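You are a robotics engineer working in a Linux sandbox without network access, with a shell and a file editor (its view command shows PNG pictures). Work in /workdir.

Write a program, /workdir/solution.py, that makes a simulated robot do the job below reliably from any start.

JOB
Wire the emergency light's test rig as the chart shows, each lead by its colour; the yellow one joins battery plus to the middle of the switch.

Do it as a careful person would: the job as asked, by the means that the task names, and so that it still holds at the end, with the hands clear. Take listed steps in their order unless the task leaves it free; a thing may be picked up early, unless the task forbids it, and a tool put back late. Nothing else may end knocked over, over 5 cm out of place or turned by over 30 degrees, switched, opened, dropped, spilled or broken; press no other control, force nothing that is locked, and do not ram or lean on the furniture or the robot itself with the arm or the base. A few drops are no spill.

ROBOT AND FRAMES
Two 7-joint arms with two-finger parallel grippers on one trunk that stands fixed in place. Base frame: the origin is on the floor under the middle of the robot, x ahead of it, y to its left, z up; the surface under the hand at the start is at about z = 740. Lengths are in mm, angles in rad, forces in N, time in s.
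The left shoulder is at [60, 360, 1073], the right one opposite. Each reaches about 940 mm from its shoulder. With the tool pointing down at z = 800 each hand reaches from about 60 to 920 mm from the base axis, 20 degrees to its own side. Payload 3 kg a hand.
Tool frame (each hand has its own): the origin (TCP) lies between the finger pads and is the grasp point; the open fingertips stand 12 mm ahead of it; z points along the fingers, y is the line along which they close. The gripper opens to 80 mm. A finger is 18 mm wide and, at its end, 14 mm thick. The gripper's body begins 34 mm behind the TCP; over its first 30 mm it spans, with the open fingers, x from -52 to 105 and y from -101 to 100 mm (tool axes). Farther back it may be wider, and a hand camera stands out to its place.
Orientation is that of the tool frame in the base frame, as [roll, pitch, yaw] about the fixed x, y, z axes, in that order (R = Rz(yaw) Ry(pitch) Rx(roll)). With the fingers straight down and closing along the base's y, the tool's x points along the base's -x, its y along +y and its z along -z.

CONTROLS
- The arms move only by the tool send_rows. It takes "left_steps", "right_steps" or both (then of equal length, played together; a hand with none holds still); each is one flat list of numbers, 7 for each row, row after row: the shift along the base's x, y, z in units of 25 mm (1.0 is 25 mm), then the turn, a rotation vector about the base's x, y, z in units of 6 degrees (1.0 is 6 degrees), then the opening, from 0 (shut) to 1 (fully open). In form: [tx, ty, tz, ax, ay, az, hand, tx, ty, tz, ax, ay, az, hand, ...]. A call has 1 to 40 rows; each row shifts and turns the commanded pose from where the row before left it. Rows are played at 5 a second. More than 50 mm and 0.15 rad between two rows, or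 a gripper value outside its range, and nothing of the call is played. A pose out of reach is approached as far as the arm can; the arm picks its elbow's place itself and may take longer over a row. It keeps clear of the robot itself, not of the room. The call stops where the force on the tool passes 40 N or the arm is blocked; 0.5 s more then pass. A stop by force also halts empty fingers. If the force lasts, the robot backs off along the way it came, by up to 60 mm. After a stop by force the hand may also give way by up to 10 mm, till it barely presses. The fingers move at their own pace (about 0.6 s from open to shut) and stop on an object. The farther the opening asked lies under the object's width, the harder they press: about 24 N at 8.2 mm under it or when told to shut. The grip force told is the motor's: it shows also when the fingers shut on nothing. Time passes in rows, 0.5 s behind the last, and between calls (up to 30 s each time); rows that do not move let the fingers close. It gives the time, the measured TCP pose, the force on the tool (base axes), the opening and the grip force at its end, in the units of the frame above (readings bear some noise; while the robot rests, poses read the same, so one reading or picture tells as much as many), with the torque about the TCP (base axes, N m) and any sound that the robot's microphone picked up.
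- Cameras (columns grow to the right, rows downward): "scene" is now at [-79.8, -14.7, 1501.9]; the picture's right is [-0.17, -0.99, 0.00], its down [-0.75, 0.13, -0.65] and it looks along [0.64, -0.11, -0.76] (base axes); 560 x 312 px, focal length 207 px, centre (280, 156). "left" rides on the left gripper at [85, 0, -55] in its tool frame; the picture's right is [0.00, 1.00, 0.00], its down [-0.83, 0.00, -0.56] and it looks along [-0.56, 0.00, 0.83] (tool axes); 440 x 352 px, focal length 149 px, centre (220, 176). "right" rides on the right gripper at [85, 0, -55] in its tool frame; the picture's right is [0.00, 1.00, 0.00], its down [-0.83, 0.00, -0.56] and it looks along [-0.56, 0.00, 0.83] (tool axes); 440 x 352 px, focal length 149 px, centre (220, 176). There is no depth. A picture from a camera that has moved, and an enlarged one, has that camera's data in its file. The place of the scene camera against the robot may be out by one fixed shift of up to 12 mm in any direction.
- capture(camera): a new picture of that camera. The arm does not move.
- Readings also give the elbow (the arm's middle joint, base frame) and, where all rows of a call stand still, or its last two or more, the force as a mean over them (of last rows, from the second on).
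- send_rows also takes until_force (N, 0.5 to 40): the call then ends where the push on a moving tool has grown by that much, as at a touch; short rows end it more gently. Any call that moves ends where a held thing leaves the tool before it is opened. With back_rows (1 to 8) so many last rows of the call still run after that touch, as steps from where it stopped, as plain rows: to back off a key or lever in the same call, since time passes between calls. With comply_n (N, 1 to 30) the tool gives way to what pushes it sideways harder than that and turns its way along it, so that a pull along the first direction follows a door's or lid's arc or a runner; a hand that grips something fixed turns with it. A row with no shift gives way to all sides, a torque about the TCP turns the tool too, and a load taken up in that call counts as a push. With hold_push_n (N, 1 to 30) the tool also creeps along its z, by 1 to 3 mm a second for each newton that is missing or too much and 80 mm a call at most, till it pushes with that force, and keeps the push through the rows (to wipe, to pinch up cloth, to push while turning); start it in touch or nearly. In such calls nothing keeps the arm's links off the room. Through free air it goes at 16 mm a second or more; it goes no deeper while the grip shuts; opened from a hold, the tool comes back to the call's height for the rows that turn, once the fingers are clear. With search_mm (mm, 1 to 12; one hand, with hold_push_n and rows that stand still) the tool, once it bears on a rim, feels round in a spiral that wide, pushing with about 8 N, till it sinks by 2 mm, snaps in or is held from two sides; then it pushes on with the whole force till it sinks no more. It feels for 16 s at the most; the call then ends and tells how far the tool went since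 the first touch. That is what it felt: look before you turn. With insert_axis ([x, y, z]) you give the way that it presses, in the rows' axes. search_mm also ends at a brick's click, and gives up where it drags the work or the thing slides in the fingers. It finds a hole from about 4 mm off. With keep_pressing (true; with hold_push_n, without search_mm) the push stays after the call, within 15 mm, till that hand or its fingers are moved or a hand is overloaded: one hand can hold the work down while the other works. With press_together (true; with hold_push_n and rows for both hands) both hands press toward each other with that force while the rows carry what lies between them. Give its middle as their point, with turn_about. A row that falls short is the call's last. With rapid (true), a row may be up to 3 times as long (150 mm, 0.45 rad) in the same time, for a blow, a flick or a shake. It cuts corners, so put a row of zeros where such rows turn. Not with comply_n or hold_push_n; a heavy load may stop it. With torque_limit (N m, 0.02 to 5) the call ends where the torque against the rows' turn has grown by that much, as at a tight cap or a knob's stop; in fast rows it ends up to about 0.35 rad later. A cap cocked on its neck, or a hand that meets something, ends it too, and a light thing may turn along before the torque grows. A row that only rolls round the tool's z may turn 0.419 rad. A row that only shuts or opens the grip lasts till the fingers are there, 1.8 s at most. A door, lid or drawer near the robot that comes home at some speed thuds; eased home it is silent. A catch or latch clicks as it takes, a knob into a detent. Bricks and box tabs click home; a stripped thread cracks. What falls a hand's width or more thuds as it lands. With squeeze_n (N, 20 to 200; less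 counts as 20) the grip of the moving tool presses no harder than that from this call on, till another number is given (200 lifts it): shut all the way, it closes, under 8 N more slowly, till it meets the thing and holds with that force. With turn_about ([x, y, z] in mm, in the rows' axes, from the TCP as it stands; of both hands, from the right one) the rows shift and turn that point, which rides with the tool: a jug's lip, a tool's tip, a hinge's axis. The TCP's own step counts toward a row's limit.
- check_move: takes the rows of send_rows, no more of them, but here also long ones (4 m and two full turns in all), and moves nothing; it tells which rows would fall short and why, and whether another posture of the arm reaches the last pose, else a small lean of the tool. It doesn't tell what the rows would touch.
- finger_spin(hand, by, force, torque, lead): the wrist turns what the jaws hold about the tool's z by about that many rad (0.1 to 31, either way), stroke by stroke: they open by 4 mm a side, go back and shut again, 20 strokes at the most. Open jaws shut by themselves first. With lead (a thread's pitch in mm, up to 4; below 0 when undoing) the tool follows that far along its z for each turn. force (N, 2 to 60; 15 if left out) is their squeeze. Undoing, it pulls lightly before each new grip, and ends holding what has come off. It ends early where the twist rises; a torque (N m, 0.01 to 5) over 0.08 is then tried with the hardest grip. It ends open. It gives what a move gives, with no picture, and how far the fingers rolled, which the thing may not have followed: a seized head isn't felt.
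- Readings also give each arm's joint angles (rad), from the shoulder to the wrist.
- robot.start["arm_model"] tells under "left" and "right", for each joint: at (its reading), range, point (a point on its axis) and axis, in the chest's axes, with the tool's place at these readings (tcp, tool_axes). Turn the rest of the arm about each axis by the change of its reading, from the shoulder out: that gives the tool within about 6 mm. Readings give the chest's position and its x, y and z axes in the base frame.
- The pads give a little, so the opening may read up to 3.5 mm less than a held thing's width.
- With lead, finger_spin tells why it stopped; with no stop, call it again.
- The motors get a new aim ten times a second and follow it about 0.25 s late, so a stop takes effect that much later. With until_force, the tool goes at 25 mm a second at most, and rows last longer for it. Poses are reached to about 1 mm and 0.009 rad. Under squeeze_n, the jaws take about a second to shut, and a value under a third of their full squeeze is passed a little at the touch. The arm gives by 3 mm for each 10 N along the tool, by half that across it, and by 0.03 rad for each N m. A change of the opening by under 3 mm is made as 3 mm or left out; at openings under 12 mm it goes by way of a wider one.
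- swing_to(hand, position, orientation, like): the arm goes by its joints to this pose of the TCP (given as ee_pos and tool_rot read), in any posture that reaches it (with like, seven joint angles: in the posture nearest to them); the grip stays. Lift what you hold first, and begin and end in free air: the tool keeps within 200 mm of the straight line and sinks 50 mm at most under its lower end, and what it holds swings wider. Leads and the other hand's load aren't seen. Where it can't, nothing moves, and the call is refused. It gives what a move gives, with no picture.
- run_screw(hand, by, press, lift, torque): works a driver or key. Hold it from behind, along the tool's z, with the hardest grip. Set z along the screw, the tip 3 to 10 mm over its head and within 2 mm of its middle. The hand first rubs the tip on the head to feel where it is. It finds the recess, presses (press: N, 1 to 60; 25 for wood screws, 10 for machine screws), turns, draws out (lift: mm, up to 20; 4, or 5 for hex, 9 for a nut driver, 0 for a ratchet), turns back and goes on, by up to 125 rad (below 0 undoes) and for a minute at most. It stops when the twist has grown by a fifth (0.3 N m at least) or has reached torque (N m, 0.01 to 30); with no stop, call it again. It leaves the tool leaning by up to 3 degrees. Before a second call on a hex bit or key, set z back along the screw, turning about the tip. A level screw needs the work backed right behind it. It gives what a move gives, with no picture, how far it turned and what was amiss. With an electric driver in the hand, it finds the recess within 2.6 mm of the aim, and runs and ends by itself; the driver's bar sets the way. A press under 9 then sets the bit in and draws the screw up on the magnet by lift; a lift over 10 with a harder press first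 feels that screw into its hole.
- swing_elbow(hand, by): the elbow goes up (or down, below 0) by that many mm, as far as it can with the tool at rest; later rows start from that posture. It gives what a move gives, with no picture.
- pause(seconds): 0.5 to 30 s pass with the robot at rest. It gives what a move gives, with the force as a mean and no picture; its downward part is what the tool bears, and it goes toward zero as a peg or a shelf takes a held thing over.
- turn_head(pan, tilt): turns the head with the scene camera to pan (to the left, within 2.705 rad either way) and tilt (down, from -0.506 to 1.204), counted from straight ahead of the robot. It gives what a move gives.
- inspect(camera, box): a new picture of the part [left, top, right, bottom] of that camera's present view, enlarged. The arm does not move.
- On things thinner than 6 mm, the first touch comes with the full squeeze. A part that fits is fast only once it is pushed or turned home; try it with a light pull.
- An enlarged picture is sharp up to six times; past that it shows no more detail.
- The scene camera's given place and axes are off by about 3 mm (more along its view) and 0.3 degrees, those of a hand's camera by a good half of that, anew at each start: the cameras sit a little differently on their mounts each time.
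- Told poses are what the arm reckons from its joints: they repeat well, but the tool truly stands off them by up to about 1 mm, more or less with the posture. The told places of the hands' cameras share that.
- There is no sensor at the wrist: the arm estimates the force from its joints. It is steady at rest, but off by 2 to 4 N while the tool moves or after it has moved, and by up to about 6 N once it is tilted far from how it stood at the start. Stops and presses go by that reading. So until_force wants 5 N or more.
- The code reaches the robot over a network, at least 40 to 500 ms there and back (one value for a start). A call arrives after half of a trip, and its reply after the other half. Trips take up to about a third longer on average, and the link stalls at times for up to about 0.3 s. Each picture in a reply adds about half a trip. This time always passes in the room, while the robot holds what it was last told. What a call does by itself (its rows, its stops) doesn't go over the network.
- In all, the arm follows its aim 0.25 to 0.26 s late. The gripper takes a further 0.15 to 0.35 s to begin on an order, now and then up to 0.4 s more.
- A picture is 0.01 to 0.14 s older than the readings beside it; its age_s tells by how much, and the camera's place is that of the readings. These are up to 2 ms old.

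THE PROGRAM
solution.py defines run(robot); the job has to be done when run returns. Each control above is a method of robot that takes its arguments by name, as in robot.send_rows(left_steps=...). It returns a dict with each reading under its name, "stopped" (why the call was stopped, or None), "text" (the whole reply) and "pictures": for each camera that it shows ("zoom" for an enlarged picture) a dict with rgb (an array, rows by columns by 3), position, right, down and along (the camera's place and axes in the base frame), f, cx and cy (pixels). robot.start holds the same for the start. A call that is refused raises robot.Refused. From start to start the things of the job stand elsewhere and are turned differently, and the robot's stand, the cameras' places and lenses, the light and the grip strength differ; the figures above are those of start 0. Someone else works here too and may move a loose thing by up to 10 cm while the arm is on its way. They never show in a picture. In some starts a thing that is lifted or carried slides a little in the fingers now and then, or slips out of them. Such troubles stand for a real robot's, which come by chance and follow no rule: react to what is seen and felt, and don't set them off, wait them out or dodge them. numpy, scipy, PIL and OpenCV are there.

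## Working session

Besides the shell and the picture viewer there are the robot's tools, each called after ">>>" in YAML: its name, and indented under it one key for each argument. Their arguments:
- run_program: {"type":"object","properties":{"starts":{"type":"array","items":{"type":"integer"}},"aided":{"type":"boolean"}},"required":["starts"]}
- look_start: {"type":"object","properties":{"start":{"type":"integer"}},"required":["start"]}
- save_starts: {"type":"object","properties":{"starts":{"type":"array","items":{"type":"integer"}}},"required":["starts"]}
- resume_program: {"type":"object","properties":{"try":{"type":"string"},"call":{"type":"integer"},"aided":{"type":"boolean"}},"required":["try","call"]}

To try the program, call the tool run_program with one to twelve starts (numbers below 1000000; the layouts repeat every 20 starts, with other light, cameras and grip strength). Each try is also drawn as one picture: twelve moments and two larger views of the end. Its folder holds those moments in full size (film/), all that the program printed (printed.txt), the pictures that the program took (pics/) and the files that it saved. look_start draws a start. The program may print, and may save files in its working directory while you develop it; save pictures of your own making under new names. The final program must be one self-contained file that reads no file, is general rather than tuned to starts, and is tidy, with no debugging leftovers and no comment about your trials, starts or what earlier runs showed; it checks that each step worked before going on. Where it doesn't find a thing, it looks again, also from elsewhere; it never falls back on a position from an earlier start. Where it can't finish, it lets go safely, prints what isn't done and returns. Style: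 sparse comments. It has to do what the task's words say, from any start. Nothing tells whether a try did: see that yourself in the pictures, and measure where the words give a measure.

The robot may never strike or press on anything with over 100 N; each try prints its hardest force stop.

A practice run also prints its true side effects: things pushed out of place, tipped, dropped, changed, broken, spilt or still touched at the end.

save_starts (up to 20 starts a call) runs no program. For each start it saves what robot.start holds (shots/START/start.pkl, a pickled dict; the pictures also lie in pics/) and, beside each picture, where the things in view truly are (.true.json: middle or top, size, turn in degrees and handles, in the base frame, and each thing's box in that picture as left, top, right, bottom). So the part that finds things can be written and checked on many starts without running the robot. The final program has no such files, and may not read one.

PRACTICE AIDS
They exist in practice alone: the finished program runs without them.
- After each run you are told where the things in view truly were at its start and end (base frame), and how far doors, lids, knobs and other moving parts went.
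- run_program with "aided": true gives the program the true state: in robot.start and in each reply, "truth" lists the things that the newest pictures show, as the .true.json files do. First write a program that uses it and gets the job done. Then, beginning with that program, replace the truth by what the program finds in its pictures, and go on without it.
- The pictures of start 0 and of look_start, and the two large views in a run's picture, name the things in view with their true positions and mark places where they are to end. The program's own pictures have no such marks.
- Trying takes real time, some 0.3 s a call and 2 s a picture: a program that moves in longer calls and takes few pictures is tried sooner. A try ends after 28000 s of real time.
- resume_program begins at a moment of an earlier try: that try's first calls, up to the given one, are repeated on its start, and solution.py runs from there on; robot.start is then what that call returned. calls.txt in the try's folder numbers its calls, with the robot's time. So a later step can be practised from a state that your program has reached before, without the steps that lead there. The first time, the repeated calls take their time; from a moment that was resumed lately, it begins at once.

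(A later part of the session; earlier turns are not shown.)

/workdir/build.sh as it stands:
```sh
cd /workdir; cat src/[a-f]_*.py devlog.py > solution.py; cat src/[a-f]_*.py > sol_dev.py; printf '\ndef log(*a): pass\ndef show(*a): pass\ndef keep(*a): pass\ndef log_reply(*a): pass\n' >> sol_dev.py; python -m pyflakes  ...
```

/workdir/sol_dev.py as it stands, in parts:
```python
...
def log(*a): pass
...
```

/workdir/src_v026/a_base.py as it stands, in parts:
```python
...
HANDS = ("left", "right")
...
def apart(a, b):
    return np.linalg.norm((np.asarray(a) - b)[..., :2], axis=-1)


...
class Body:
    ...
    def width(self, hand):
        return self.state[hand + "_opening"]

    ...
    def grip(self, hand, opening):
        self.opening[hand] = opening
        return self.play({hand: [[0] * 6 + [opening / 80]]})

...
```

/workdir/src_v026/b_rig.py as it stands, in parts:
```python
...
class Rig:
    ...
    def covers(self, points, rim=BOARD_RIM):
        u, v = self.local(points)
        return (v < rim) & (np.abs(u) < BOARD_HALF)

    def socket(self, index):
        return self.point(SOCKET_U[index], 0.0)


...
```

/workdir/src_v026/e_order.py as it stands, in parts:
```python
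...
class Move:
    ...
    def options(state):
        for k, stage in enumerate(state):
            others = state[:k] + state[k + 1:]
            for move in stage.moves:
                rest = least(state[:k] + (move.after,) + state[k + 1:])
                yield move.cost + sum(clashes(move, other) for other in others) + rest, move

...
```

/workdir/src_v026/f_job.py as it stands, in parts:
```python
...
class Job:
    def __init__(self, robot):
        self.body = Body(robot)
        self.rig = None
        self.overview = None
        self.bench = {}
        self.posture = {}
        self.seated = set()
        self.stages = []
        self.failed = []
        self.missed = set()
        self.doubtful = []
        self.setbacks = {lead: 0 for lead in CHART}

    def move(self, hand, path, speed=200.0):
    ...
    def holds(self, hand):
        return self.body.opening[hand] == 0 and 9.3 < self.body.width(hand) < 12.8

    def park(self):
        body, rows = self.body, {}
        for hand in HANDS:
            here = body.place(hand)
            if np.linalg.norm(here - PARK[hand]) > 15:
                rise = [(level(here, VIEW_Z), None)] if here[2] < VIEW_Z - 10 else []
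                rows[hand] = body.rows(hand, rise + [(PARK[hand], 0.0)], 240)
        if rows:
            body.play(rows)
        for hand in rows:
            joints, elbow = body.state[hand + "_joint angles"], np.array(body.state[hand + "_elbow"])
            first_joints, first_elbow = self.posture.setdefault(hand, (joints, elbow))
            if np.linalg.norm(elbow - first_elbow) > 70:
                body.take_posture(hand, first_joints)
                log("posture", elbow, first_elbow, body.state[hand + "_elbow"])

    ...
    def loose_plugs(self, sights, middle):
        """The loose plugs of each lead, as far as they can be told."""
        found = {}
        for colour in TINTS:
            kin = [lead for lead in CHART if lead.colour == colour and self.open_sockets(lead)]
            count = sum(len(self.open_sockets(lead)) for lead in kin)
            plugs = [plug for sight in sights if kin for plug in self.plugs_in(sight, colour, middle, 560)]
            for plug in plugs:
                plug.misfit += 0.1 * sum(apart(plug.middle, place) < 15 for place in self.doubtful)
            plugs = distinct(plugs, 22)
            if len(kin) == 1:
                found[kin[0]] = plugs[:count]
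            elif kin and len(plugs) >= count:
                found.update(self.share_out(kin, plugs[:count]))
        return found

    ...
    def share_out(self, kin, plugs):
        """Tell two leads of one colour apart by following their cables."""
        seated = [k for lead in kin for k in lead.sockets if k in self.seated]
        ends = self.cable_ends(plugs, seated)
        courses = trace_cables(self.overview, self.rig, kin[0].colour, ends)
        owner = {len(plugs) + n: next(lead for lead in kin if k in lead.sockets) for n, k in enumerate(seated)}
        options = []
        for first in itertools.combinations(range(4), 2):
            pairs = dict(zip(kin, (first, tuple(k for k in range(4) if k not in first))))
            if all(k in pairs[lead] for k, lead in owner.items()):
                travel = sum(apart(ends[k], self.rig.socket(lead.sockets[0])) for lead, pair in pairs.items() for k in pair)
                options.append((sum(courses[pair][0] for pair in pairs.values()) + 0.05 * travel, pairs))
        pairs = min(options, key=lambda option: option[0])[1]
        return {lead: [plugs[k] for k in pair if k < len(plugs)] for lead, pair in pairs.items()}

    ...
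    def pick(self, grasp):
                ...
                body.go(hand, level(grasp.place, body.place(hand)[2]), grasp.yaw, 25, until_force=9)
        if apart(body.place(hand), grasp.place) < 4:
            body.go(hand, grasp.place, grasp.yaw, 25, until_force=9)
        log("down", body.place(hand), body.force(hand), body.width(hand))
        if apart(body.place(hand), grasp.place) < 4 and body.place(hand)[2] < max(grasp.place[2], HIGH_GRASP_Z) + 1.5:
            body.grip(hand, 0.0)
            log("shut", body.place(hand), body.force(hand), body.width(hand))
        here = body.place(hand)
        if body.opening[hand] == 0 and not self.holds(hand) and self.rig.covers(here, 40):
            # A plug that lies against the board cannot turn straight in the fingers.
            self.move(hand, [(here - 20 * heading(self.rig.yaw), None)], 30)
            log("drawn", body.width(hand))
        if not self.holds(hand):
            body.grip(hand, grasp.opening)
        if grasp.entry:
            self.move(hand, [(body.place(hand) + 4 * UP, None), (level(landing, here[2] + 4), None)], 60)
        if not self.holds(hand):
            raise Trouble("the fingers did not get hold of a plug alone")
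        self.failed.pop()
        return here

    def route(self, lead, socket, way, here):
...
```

View /workdir/start0/pics/000_scene.png

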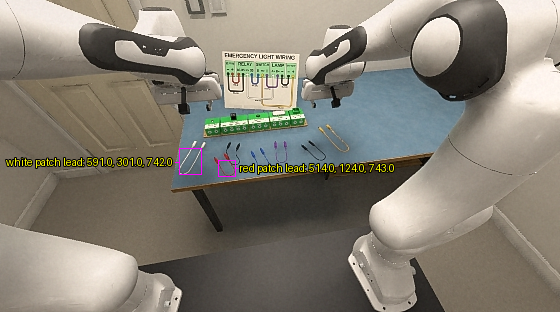

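```bash
cd /workdir && ls runs | tail -15 && ls pics | head -80 && cat rep.py seq.py multi.py && python rep.py 026
```

```text
023_start87
024_start95
025_start97
026_start100
026_start101
026_start102
026_start103
026_start104
026_start105
026_start106
026_start107
026_start108
026_start109
026_start110
026_start94
a.png
all_scene.png
b.png
c.png
m.png
m2.png
m3.png
import sys,glob,re
# usage: rep.py runprefix [max steps] -> short report of each try
for d in sorted(glob.glob(f'runs/{sys.argv[1]}*')):
    try: L=open(d+'/log.txt').read().split('\n')
    except Exception: print(d,'no log'); continue
    end=[l for l in L if l.startswith('END')]
    order=' '.join(l.split()[2][:2]+l.split()[3]+'^'*('LIFT' in l)+'>'*('ASIDE' in l)+'!'*('RELAY' in l) for l in L if l.startswith('=='))
    print(d[5:],end[0] if end else 'NO END', order)
    cur=''; n=0; lim=int(sys.argv[2]) if len(sys.argv)>2 else 99
    for k,l in enumerate(L):
        if l.startswith('=='): cur=' '.join(l.split()[1:4]); n+=1
        if n>lim: break
        if l.startswith(('TROUBLE','NOT','set down','tug','felt','sweep','haul','held')) or (l.startswith('   *') and 'it sank' not in l and 'snap' not in l and 'changed by' not in l) or 'pop' in l or 'thud' in l: print('    ',cur,'|',l.strip()[:90])
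        if l.startswith('push') and 'snap' not in L[k-1]: print('    ',cur,'|',l)
        if l.startswith('plug'):
            x=re.findall(r'-?\d+\.?\d*',l); z,p,m=float(x[2]),float(x[4]),float(x[5])
            if abs(z-746)>3 or abs(p)>0.1 or m>0.1: print('    ',cur,'|',l)
        if l.startswith('grasp') and (abs(int(l.split()[-1]))>24 or float(l.split('cost')[1].split()[0])%500>90): print('    ',cur,'|',re.sub(r'rev \w+ |direct True ','',l))
        if l.startswith('ring 0'): print('    ',cur,'|',l)
import sys,cv2,numpy as np,re
# usage: seq.py run cols scale t0 t1 [all]  -> overview pictures (or all pictures) between two times
d,cols,sc,t0,t1=sys.argv[1],int(sys.argv[2]),float(sys.argv[3]),float(sys.argv[4]),float(sys.argv[5]); al=len(sys.argv)>6
L=open(f'runs/{d}/log.txt').read().split('\n'); t=0; items=[]; L=[l for l in L if not l.startswith(('gaps','options','pairing'))]
for k,l in enumerate(L):
    nxt=L[k+1] if k+1<len(L) else ''
    if l.startswith('=='): t=float(l.split()[1])
    if 'pic s' in l:
        ov=nxt.startswith(('==','NOT'))
        tt=float(nxt.split()[1]) if nxt.startswith('==') else t
        if t0<=tt<=t1 and (ov or al):
            im=cv2.imread(f'runs/{d}/{l.split()[1]}.jpg')
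            if im.shape[1]>600 and not (al and sys.argv[6]=='paint'): im=im[:,:im.shape[1]//2]
            if ov and not al: im=im[10:290,30:530]
            im=cv2.resize(im,None,fx=sc,fy=sc,interpolation=cv2.INTER_AREA if sc<1 else cv2.INTER_CUBIC)
            cv2.putText(im,l.split()[1]+' '+(' '.join(nxt.split()[1:4]) if ov else ''),(3,13),0,.45,(0,255,255),1); items.append(im)
h=max(i.shape[0] for i in items);w=max(i.shape[1] for i in items)
M=np.zeros((-(-len(items)//cols)*h,cols*w,3),np.uint8)
for k,i in enumerate(items): r,c=divmod(k,cols); M[r*h:r*h+i.shape[0],c*w:c*w+i.shape[1]]=i
cv2.imwrite('pics/m.png',M)
import sys,subprocess,cv2,numpy as np
# usage: multi.py cols scale run:t0:t1 ...
cols,sc=sys.argv[1:3]; rows=[]
for a in sys.argv[3:]:
    r,t0,t1,*more=a.split(':'); subprocess.run(['python','seq.py',r,cols,sc,t0,t1]+more,check=True)
    im=cv2.imread('pics/m.png'); cv2.putText(im,r[-3:].strip('t'),(3,32),0,.6,(0,0,255),2); rows.append(im)
w=max(r.shape[1] for r in rows)
cv2.imwrite('pics/m.png',np.vstack([np.pad(r,((0,0),(0,w-r.shape[1]),(0,0))) for r in rows]))
026_start100 END 14 [1, 0, 0, 0, 0, 1, 0] re1^ bl0 re2 pu8 pu10 bl11 bl12 re2 bl3^ bl0 bl5 bl6 wh9 ye7 ye13 wh9 wh4
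     86.2 red 2 | * 116.8 pop None
     86.2 red 2 | set down [-130.  155.] 17.6 [-4.   0.5  9.3]
     86.2 red 2 | TROUBLE the plug slipped out of the fingers
     254.8 red 2 | set down [-150.   85.] 9.8 [-5.1  3.2 15. ]
     336.1 black 0 | plug [-150.63  212.33] 742.73 yaw 2.01 pitch 0.0 misfit 0.05
     418.8 white 9 | set down [-210.  175.] 7.1 [-5.2  1.4 11.2]
026_start101 END 14 [0, 0, 0, 0, 0, 0, 0] re2 bl3^ re1 bl0 bl5 bl6 pu8 pu10 bl11 bl12 wh9 wh4 ye7 ye13
     231.5 purple 10 | plug [147.02  52.74] 747.05 yaw -0.65 pitch -0.13 misfit 0.03
     231.5 purple 10 | set down [180.  85.] 8.6 [-5.5 -2.2 17.5]
     264.7 black 11 | plug [168.98 195.23] 742.19 yaw -0.3 pitch 0.03 misfit 0.05
026_start102 END 14 [0, 0, 0, 0, 0, 0, 0] re2 re1 bl0^ bl3 pu8 pu10 bl11 bl12 bl6 bl5 wh9 wh4 ye7 ye13
     205.7 black 11 | plug [178.27  80.99] 741.39 yaw -0.26 pitch -0.01 misfit 0.04
     233.7 black 12 | plug [231.63  87.31] 742.61 yaw -0.88 pitch -0.03 misfit 0.04
026_start103 END 14 [1, 1, 0, 0, 0, 0, 0] pu8^ pu10 bl0 re1^ bl3> re2> re2 bl11 bl12 bl3 bl5 bl6 wh9 wh4 ye7 ye13
     111.7 red 1 | grasp left [372.9  372.47 754.2 ] -0.24 cost 58.77 op 19.0 entry -36
     163.4 black 3 | grasp left [427.56 247.71 756.2 ] -1.05 cost 101.92 op 23.0 entry 12
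     163.4 black 3 | TROUBLE the fingers did not get hold of a plug alone
     182.5 red 2 | TROUBLE the fingers did not get hold of a plug alone
     204.4 red 2 | set down [-260.  165.] 9.5 [-2.9 -0.3 24.6]
026_start104 END 14 [0, 0, 0, 0, 0, 1, 0] pu8 pu10 re2 re1 bl5 bl6 bl0 bl3 bl11 bl12 wh9 ye7 ye13 wh9 wh4
     303.9 white 9 | set down [-270.  165.] 7.4 [-2.8  5.2 18.5]
026_start105 END 14 [0, 0, 0, 0, 0, 0, 0] re2 re1 bl6^ bl0 bl3 bl5 pu8 pu10 bl12 bl11 wh9 wh4 ye7 ye13
026_start106 END 14 [0, 0, 0, 0, 0, 0, 0] bl0 re2^ bl3 re1 bl5 bl6 pu10 pu8 bl11 bl12 wh9 wh4 ye7 ye13
     86.7 black 3 | grasp left [425.4  241.85 756.2 ] -1.87 cost 65.93 op 23.0 entry -36
     86.7 black 3 | set down [-90.  95.] 8.0 [-2.6  3.2 16.9]
     310.4 black 12 | plug [223.25  66.15] 745.05 yaw -0.61 pitch -0.11 misfit 0.04
026_start107 END 14 [0, 0, 0, 0, 0, 0, 0] re2 bl3^ re1 bl0 bl5^ bl6 bl12^ bl11 pu8^ pu10 wh9 wh4 ye7 ye13
026_start108 END 14 [0, 0, 0, 0, 0, 0, 0] bl0 bl3 re1^ re2 pu10 pu8 bl5 bl6 bl11 bl12 wh9 wh4 ye7 ye13
026_start109 END 14 [1, 0, 0, 0, 0, 0, 0] bl0 re1^ bl5 bl6 pu8 pu10 bl12 bl11 re1^ bl3 re2 wh9 wh4 ye7 ye13
     60.0 red 1 | * 82.4 None stopped in row 1 (left hand): the held thing left the tool; the commanded pose
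     60.0 red 1 | TROUBLE the left arm was stopped: stopped in row 1 (left hand): the held thing left the to
     204.0 purple 10 | plug [118.08  70.19] 749.15 yaw -0.64 pitch -0.09 misfit 0.02
     311.6 red 1 | set down [-180.   95.] 10.7 [-8.7  1.2 22. ]
     409.4 red 2 | set down [-110.  145.] 9.2 [-6.8  2.7 21.4]
026_start110 END 14 [0, 0, 0, 0, 0, 0, 0] re2 re1 bl0 bl3 bl5^ bl6 pu8 pu10 bl11 bl12 ye7 ye13 wh9 wh4
     192.2 blue 6 | set down [20. 85.] 9.2 [-6.1  4.6 20. ]
026_start94 END 14 [0, 0, 1, 0, 0, 1, 0] re2 bl3^ re1 bl0 bl5^ pu10 bl6 pu8 bl11 bl12 bl6 wh9 ye7 ye13 wh9 wh4
     226.7 blue 6 | TROUBLE the fingers did not get hold of a plug alone
     361.2 white 9 | set down [-240.  165.] 7.3 [-5.7  4.5 16.7]
```

```bash
cd /workdir && python seq.py 026_start100 3 1.0 0 380 && cp pics/m.png pics/m2.png && python seq.py 026_start109 3 1.0 0 130 && cp pics/m.png pics/m3.png; sed -n 1,60p runs/026_start100/log.txt | cut -c1-200
```

```text
fits [740.   -30.14 776.  ] {'scene': array([0., 0., 0.]), 'right': array([ 1.87, -0.75, -4.23]), 'left': array([-1.87, -2.32, -2.15])}
  pic s001
== 8.5 red 1 [-204.93  169.37] yaw 0.43 LIFT
  pic s002
  pic s003
plug [-206.    169.47] 747.16 yaw 0.42 pitch -0.01 misfit 0.01
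grasp left [567.72 174.56 754.2 ] 0.42 rev False direct True cost 35.25 op 24.0 entry 0
down [567.5 174.1 753.3] [-1.9  1.  -0.2] 23.8
shut [567.6 174.2 752.7] [-1.5  0.5 -0.5] 11.0
  pic s004
ring [-203.98    0.04] -204.0
   * 47.9 snap None 
push [-204.25   17.72] -1.2 28.26 6.7 11.0 [-22.9   2.6   3.4]
  pic s005
== 53.0 black 0 [-147.84   80.17] yaw -0.34 
  pic s006
  pic s007
plug [-147.5    79.76] 745.09 yaw -0.36 pitch -0.05 misfit 0.04
grasp left [657.38 118.4  754.2 ] -0.36 rev False direct True cost 34.86 op 24.0 entry 0
down [657.3 118.1 754.2] [-0.2  1.9  0.1] 24.1
shut [657.6 118.  754.6] [0.2 0.2 0.1] 10.7
  pic s008
ring [-235.79    0.39] -236.0
   * 80.7 snap None 
push [-236.15   18.21] -0.2 27.65 8.6 10.7 [-20.4   4.2   5.8]
  pic s009
== 86.2 red 2 [-196.59  142.61] yaw -1.75 
  pic s010
  pic s011
plug [-194.63  147.84] 745.19 yaw -1.78 pitch 0.01 misfit 0.02
grasp left [592.71 167.36 756.2 ] -1.78 rev False direct True cost 53.68 op 24.0 entry 12
landed [590.5 155.1 756.6] [-0.6 -0.4 -1.1] 23.8
down [592.7 168.4 755.6] [-0.9 -0.3  0.1] 23.8
shut [592.8 168.3 755.7] [ 0.   0.5 -1.2] 11.6
   * 116.8 pop None 
   * 120.6 None stopped in row 10 (left hand): the force on the tool changed by as much as was asked; the commanded pose now l 
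set down [-130.  155.] 17.6 [-4.   0.5  9.3]
eased 18.5 [-1.8  2.1 -0.9]
  pic s012
trouble the plug slipped out of the fingers
TROUBLE the plug slipped out of the fingers
posture [ -78.9  478.9 1344. ] [ -71.   382.1 1371.2] [-70.9, 380.0, 1371.1]
  pic s013
  pic s014
socket 1 1.0
socket 0 0.0
  pic s015
socket 0 0.0
  pic s016
== 135.2 purple 8 [ 81.27 115.42] yaw -0.11 
  pic s017
  pic s018
plug [ 80.94 115.79] 746.82 yaw -0.1 pitch -0.04 misfit 0.01
grasp right [ 621.26 -110.83  754.2 ] -0.1 rev False direct True cost 36.81 op 24.0 entry 0
down [ 621.4 -110.3  754.6] [-0.7 -0.2  0.3] 24.1
shut [ 621.4 -110.5  754.4] [-0.4  0.3 -0.1] 11.0
  pic s019
ring [47.8   0.39] 48.0
   * 159.4 snap None 
push [47.65 18.52] -1.0 27.89 8.4 11.0 [-22.4  -3.1   2.1]
```

View /workdir/pics/m2.png

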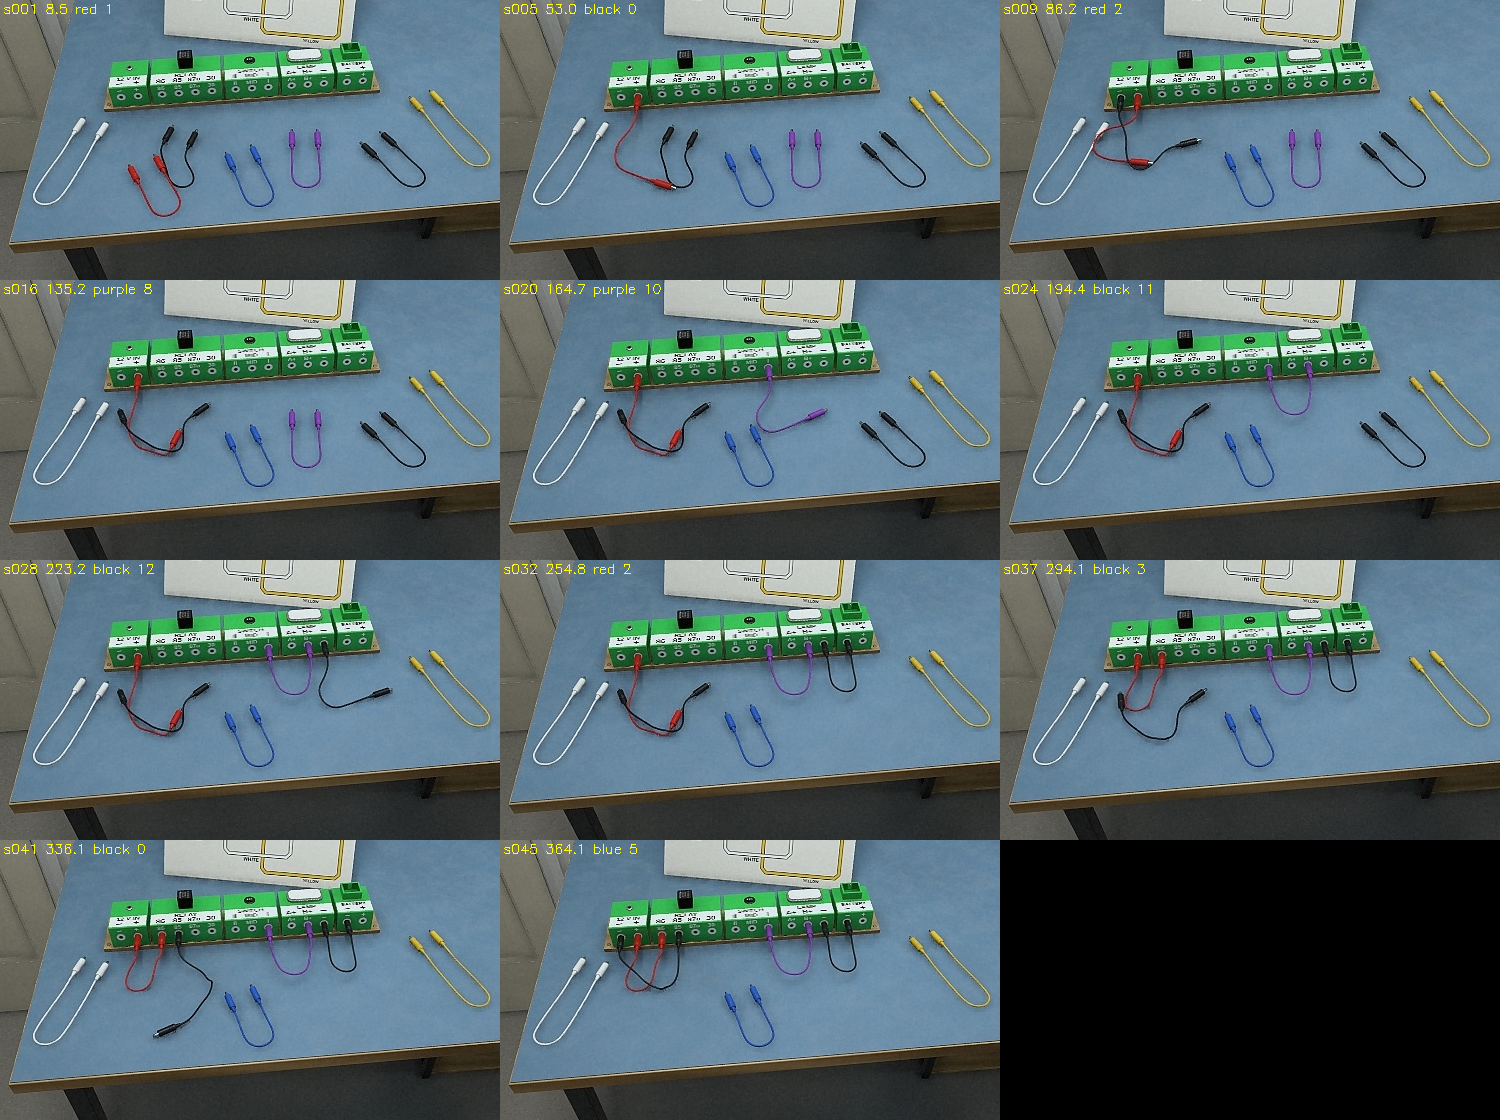

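View /workdir/pics/m3.png

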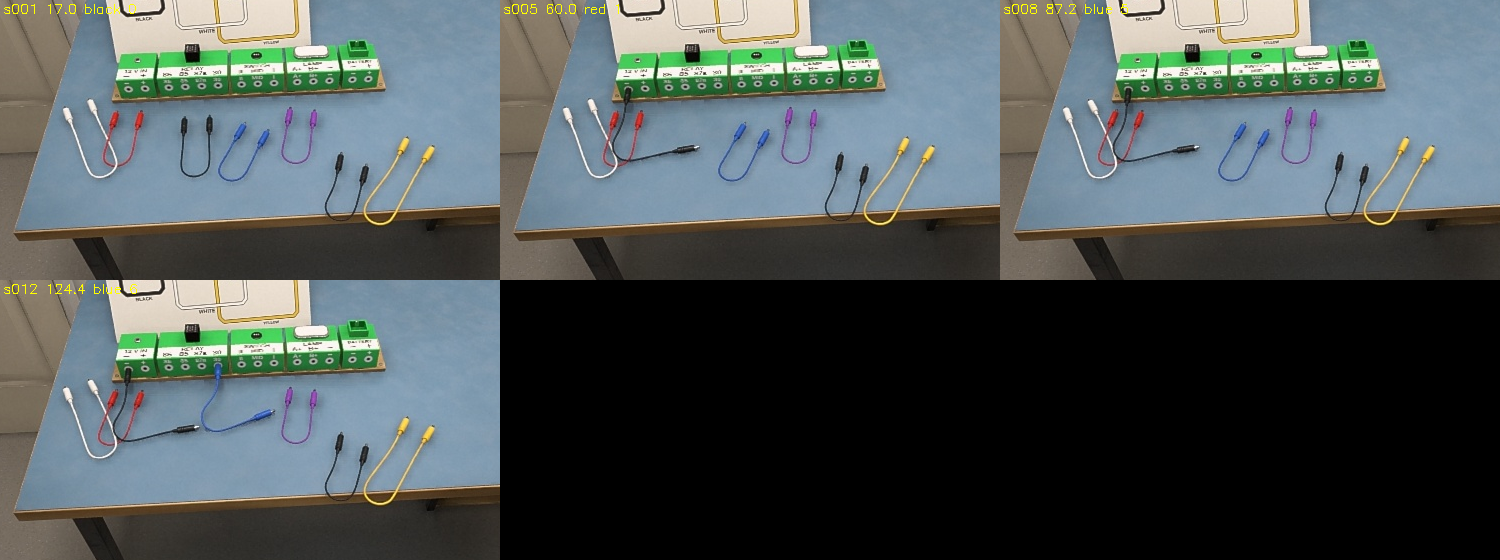

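```bash
cd /workdir && python multi.py 3 1.0 026_start100:86:90:all 026_start109:60:61:all; sed -n 14,32p runs/026_start109/log.txt | cut -c1-220
```

```text
  pic s005
== 60.0 red 1 [-263.23   50.38] yaw -0.09 LIFT
  pic s006
  pic s007
plug [-263.19   51.58] 746.21 yaw -0.07 pitch -0.01 misfit 0.01
grasp left [632.43 283.21 754.2 ] -0.07 rev False direct True cost 67.33 op 19.0 entry 0
down [632.  283.4 754.9] [-3.  -0.9  7.9] 20.5
shut [632.2 284.4 755. ] [-2.   0.9  6.4] 10.6
   * 82.4 None stopped in row 1 (left hand): the held thing left the tool; the commanded pose is now the measured one 
trouble the left arm was stopped: stopped in row 1 (left hand): the held thing left the tool; the commanded pose is now the measured one
TROUBLE the left arm was stopped: stopped in row 1 (left hand): the held thing left the tool; the commanded pose is now the measured one
  pic s008
== 87.2 blue 5 [-21.54  97.69] yaw -0.43 
  pic s009
  pic s010
plug [-21.93  96.16] 745.57 yaw -0.45 pitch 0.02 misfit 0.03
grasp left [587.77  43.1  754.2 ] -0.45 rev False direct True cost 34.28 op 24.0 entry 0
down [587.3  43.1 754. ] [-1.   0.6  1. ] 24.0
shut [587.4  43.2 754.2] [-1.1  0.6  1. ] 10.9
```

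View /workdir/pics/m.png

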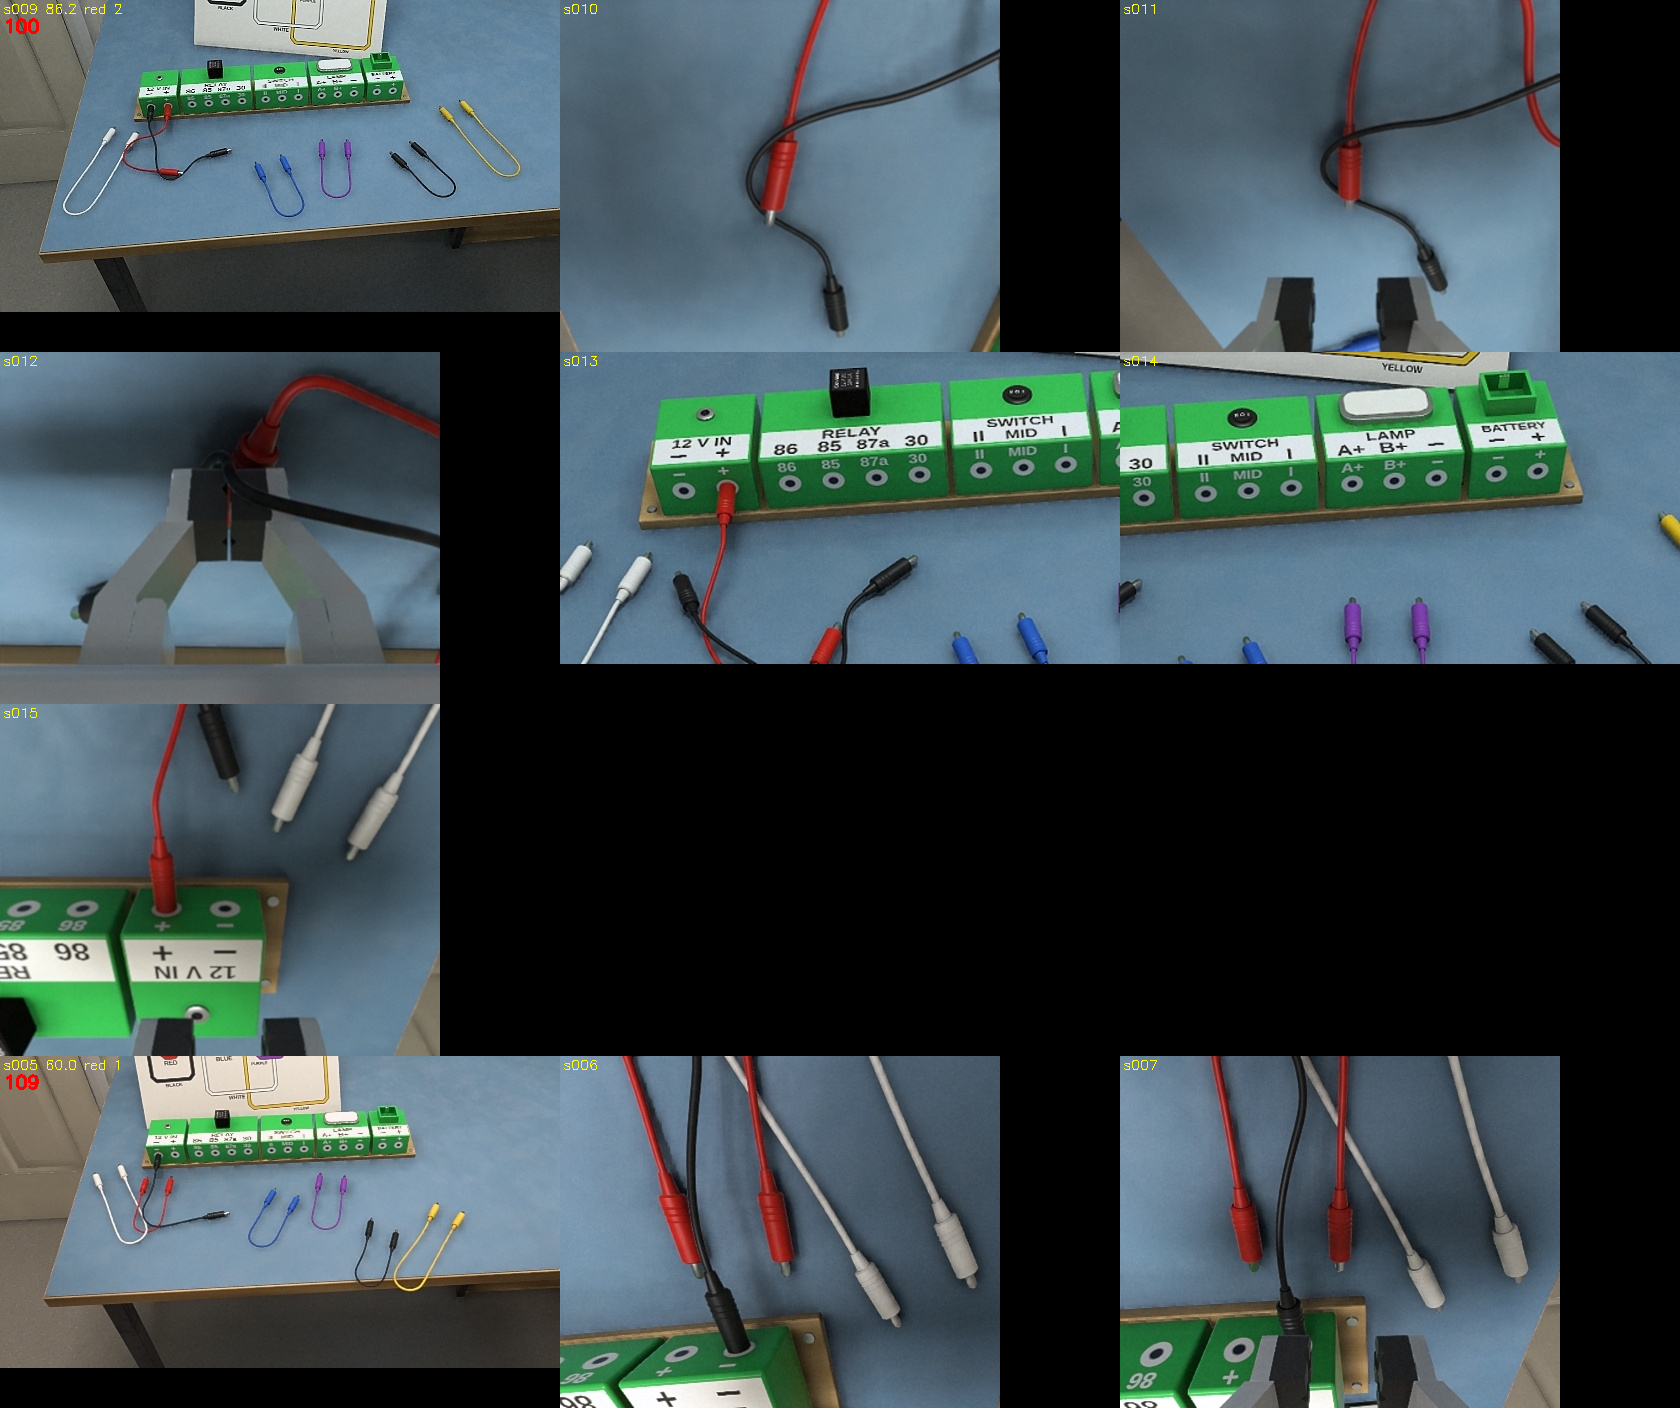

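```bash
cd /workdir && cat > t21.py <<'EOF'
import glob,re,numpy as np
rows=[]
for d in sorted(glob.glob('runs/01[379]*')+glob.glob('runs/026*')):
    try: L=open(d+'/log.txt').read().split('\n')
    except Exception: continue
    steps=[];cur=None
    for l in L:
        if l.startswith('=='): cur=dict(run=d[5:],name=' '.join(l.split()[1:4]),ev=[]); steps.append(cur)
        elif cur is None: continue
        elif l.startswith('grasp'): cur['hand']=l.split()[1]; cur['cost']=float(l.split('cost')[1].split()[0])
        elif l.startswith('down'): cur['fz']=float(re.findall(r'-?\d+\.?\d*',l)[5])
        elif l.startswith('shut'): cur['w']=float(l.split()[-1])
        elif l.startswith('push'): cur['wp']=float(re.findall(r'-?\d+\.?\d*',l)[5])
        elif l.startswith('TROUBLE'): cur['ev'].append(l[8:50])
        elif ' pop' in l: cur['ev'].append('pop')
    for h in ('left','right'):
        ws=[s['w'] for s in steps if s.get('hand')==h and 'w' in s]
        if not ws: continue
        m=np.median(ws)
        for s in steps:
            if s.get('hand')==h and 'w' in s: s['dw']=s['w']-m; s['m']=m; rows.append(s)
dw=np.array([s['dw'] for s in rows]); print(len(rows),np.percentile(dw,[0,1,5,25,50,75,95,99,100]), np.percentile([s['m'] for s in rows],[0,5,50,95,100]))
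for s in rows:
    if s['dw']>0.45 or s['dw']<-0.6 or s['ev'] or s.get('fz',0)>6: print(s['run'],s['name'],'w',s['w'],'dw %.1f'%s['dw'],'wp',s.get('wp'),'fz',s.get('fz'),'cost',s['cost'],s['ev'])
EOF
python t21.py
```

```text
693 [-8.9 -0.4 -0.3  0.   0.   0.   0.3  0.4  5.1] [10.4 10.4 10.7 10.9 11.2]
013_start33 156.3 black 0 w 10.6 dw 0.0 wp 1.2 fz -1.4 cost 23.86 ['the plug did not go into 12 V -']
013_start33 518.1 black 0 w 10.6 dw 0.0 wp None fz 1.1 cost 23.86 ['pop']
013_start33 554.2 black 0 w 10.9 dw 0.3 wp -0.8 fz 2.2 cost 28.06 ['pop', 'the plug did not go into 12 V -']
013_start34 251.8 black 0 w 10.7 dw 0.0 wp None fz 3.3 cost 63.29 ['pop']
013_start34 293.3 red 1 w 4.9 dw -5.8 wp None fz 1.5 cost 120.63 ['the fingers did not get hold of a plug alo']
013_start35 133.0 blue 5 w 11.7 dw 0.8 wp None fz 0.9 cost 537.45 ['pop', 'pop']
013_start35 234.1 blue 5 w 2.0 dw -8.9 wp None fz 0.1 cost 59.75 ['the fingers did not get hold of a plug alo']
013_start39 272.2 red 2 w 15.9 dw 5.0 wp None fz 0.1 cost 99.12 ['the fingers did not get hold of a plug alo']
013_start49 42.0 red 1 w 10.6 dw 0.0 wp 1.4 fz 1.2 cost 44.73 ['the plug did not go into 12 V +']
013_start49 479.5 white 9 w 10.6 dw 0.0 wp None fz 8.3 cost 38.17 ['pop']
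013_start49 660.0 yellow 7 w 11.8 dw 1.2 wp None fz 1.2 cost 595.99 ['pop']
013_start49 931.1 yellow 7 w 11.2 dw 0.6 wp None fz 1.7 cost 542.6 []
013_start49 207.0 black 11 w 10.6 dw -0.3 wp None fz 0.3 cost 39.18 ['pop', 'pop']
013_start49 549.3 purple 10 w 10.9 dw 0.0 wp None fz 1.3 cost 74.82 ['pop']
013_start49 612.2 purple 8 w 11.2 dw 0.3 wp None fz 0.6 cost 577.42 ['pop', 'the right arm was stopped: stopped in row ']
013_start49 1002.5 purple 8 w 10.9 dw 0.0 wp None fz 0.1 cost 535.56 ['pop']
017_start75 314.6 purple 8 w 10.7 dw -0.2 wp 10.9 fz 2.1 cost 30.67 ['the plug did not go into switch I']
017_start75 454.8 yellow 7 w 10.9 dw 0.0 wp 11.2 fz 1.0 cost 31.69 ['the plug did not go into switch MID']
017_start76 135.9 red 2 w 10.6 dw 0.0 wp 10.6 fz 1.9 cost 42.25 ['the plug did not go into relay 86']
017_start78 220.7 red 2 w 15.9 dw 5.1 wp None fz -1.6 cost 72.56 ['the fingers did not get hold of a plug alo']
017_start78 246.8 red 2 w 11.0 dw 0.2 wp 11.3 fz 0.3 cost 75.27 ['the plug did not go into relay 86']
017_start83 305.5 white 9 w 10.8 dw 0.2 wp 11.1 fz 0.6 cost 29.19 ['the plug did not go into lamp A+']
019_start92 116.3 black 3 w 10.8 dw 0.0 wp 11.0 fz 0.4 cost 31.8 ['the plug did not go into relay 85']
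026_start100 86.2 red 2 w 11.6 dw 0.9 wp None fz 0.1 cost 53.68 ['pop', 'the plug slipped out of the fingers']
026_start103 182.5 red 2 w 5.4 dw -5.1 wp None fz -0.5 cost 60.26 ['the fingers did not get hold of a plug alo']
026_start109 60.0 red 1 w 10.6 dw 0.0 wp None fz 7.9 cost 67.33 ['the left arm was stopped: stopped in row 1']
```

```bash
cd /workdir && python - <<'EOF'
p='src/f_job.py'; s=open(p).read()
def rep(a,b):
    global s
    assert s.count(a)==1,(s.count(a),a); s=s.replace(a,b)
rep('''        self.doubtful = []
''','''        self.doubtful = []
        self.widths = {hand: [] for hand in HANDS}
''')
rep('''    def park(self):
''','''    def holds_alone(self, hand):
        """A cable that is caught as well makes the grip a little wider than it is on other plugs."""
        return self.holds(hand) and self.body.width(hand) < np.median(self.widths[hand] or np.inf) + 0.7

    def park(self):
''')
rep('''        if body.opening[hand] == 0 and not self.holds(hand) and self.rig.covers(here, 40):''','''        if body.opening[hand] == 0 and not self.holds_alone(hand) and self.rig.covers(here, 40):''')
rep('''        if not self.holds(hand):
            body.grip(hand, grasp.opening)
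''','''        if not self.holds_alone(hand):
            body.grip(hand, grasp.opening)
''')
rep('''        self.failed.pop()
''','''        self.failed.pop()
        self.widths[hand].append(body.width(hand))
''')
rep('''            elif kin and len(plugs) >= count:''','''            elif kin and len(plugs) >= count - 1:''')
rep('''        """Tell two leads of one colour apart by following their cables."""''','''        """Tell two leads of one colour apart by following their cables. One of the four ends may be hidden."""''')
rep('''                travel = sum(apart(ends[k], self.rig.socket(lead.sockets[0])) for lead, pair in pairs.items() for k in pair)
                options.append((sum(courses[pair][0] for pair in pairs.values()) + 0.05 * travel, pairs))
''','''                toll = sum(courses[pair][0] for pair in pairs.values() if pair in courses)
                travel = sum(apart(end, self.rig.socket(lead.sockets[0]))
                             for lead, pair in pairs.items() for k, end in enumerate(ends) if k in pair)
                options.append((toll + 0.05 * travel, pairs))
''')
open(p,'w').write(s)
EOF
sh build.sh; python -c "
import numpy as np; print(np.median([] or np.inf))"
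```

```text
inf
```

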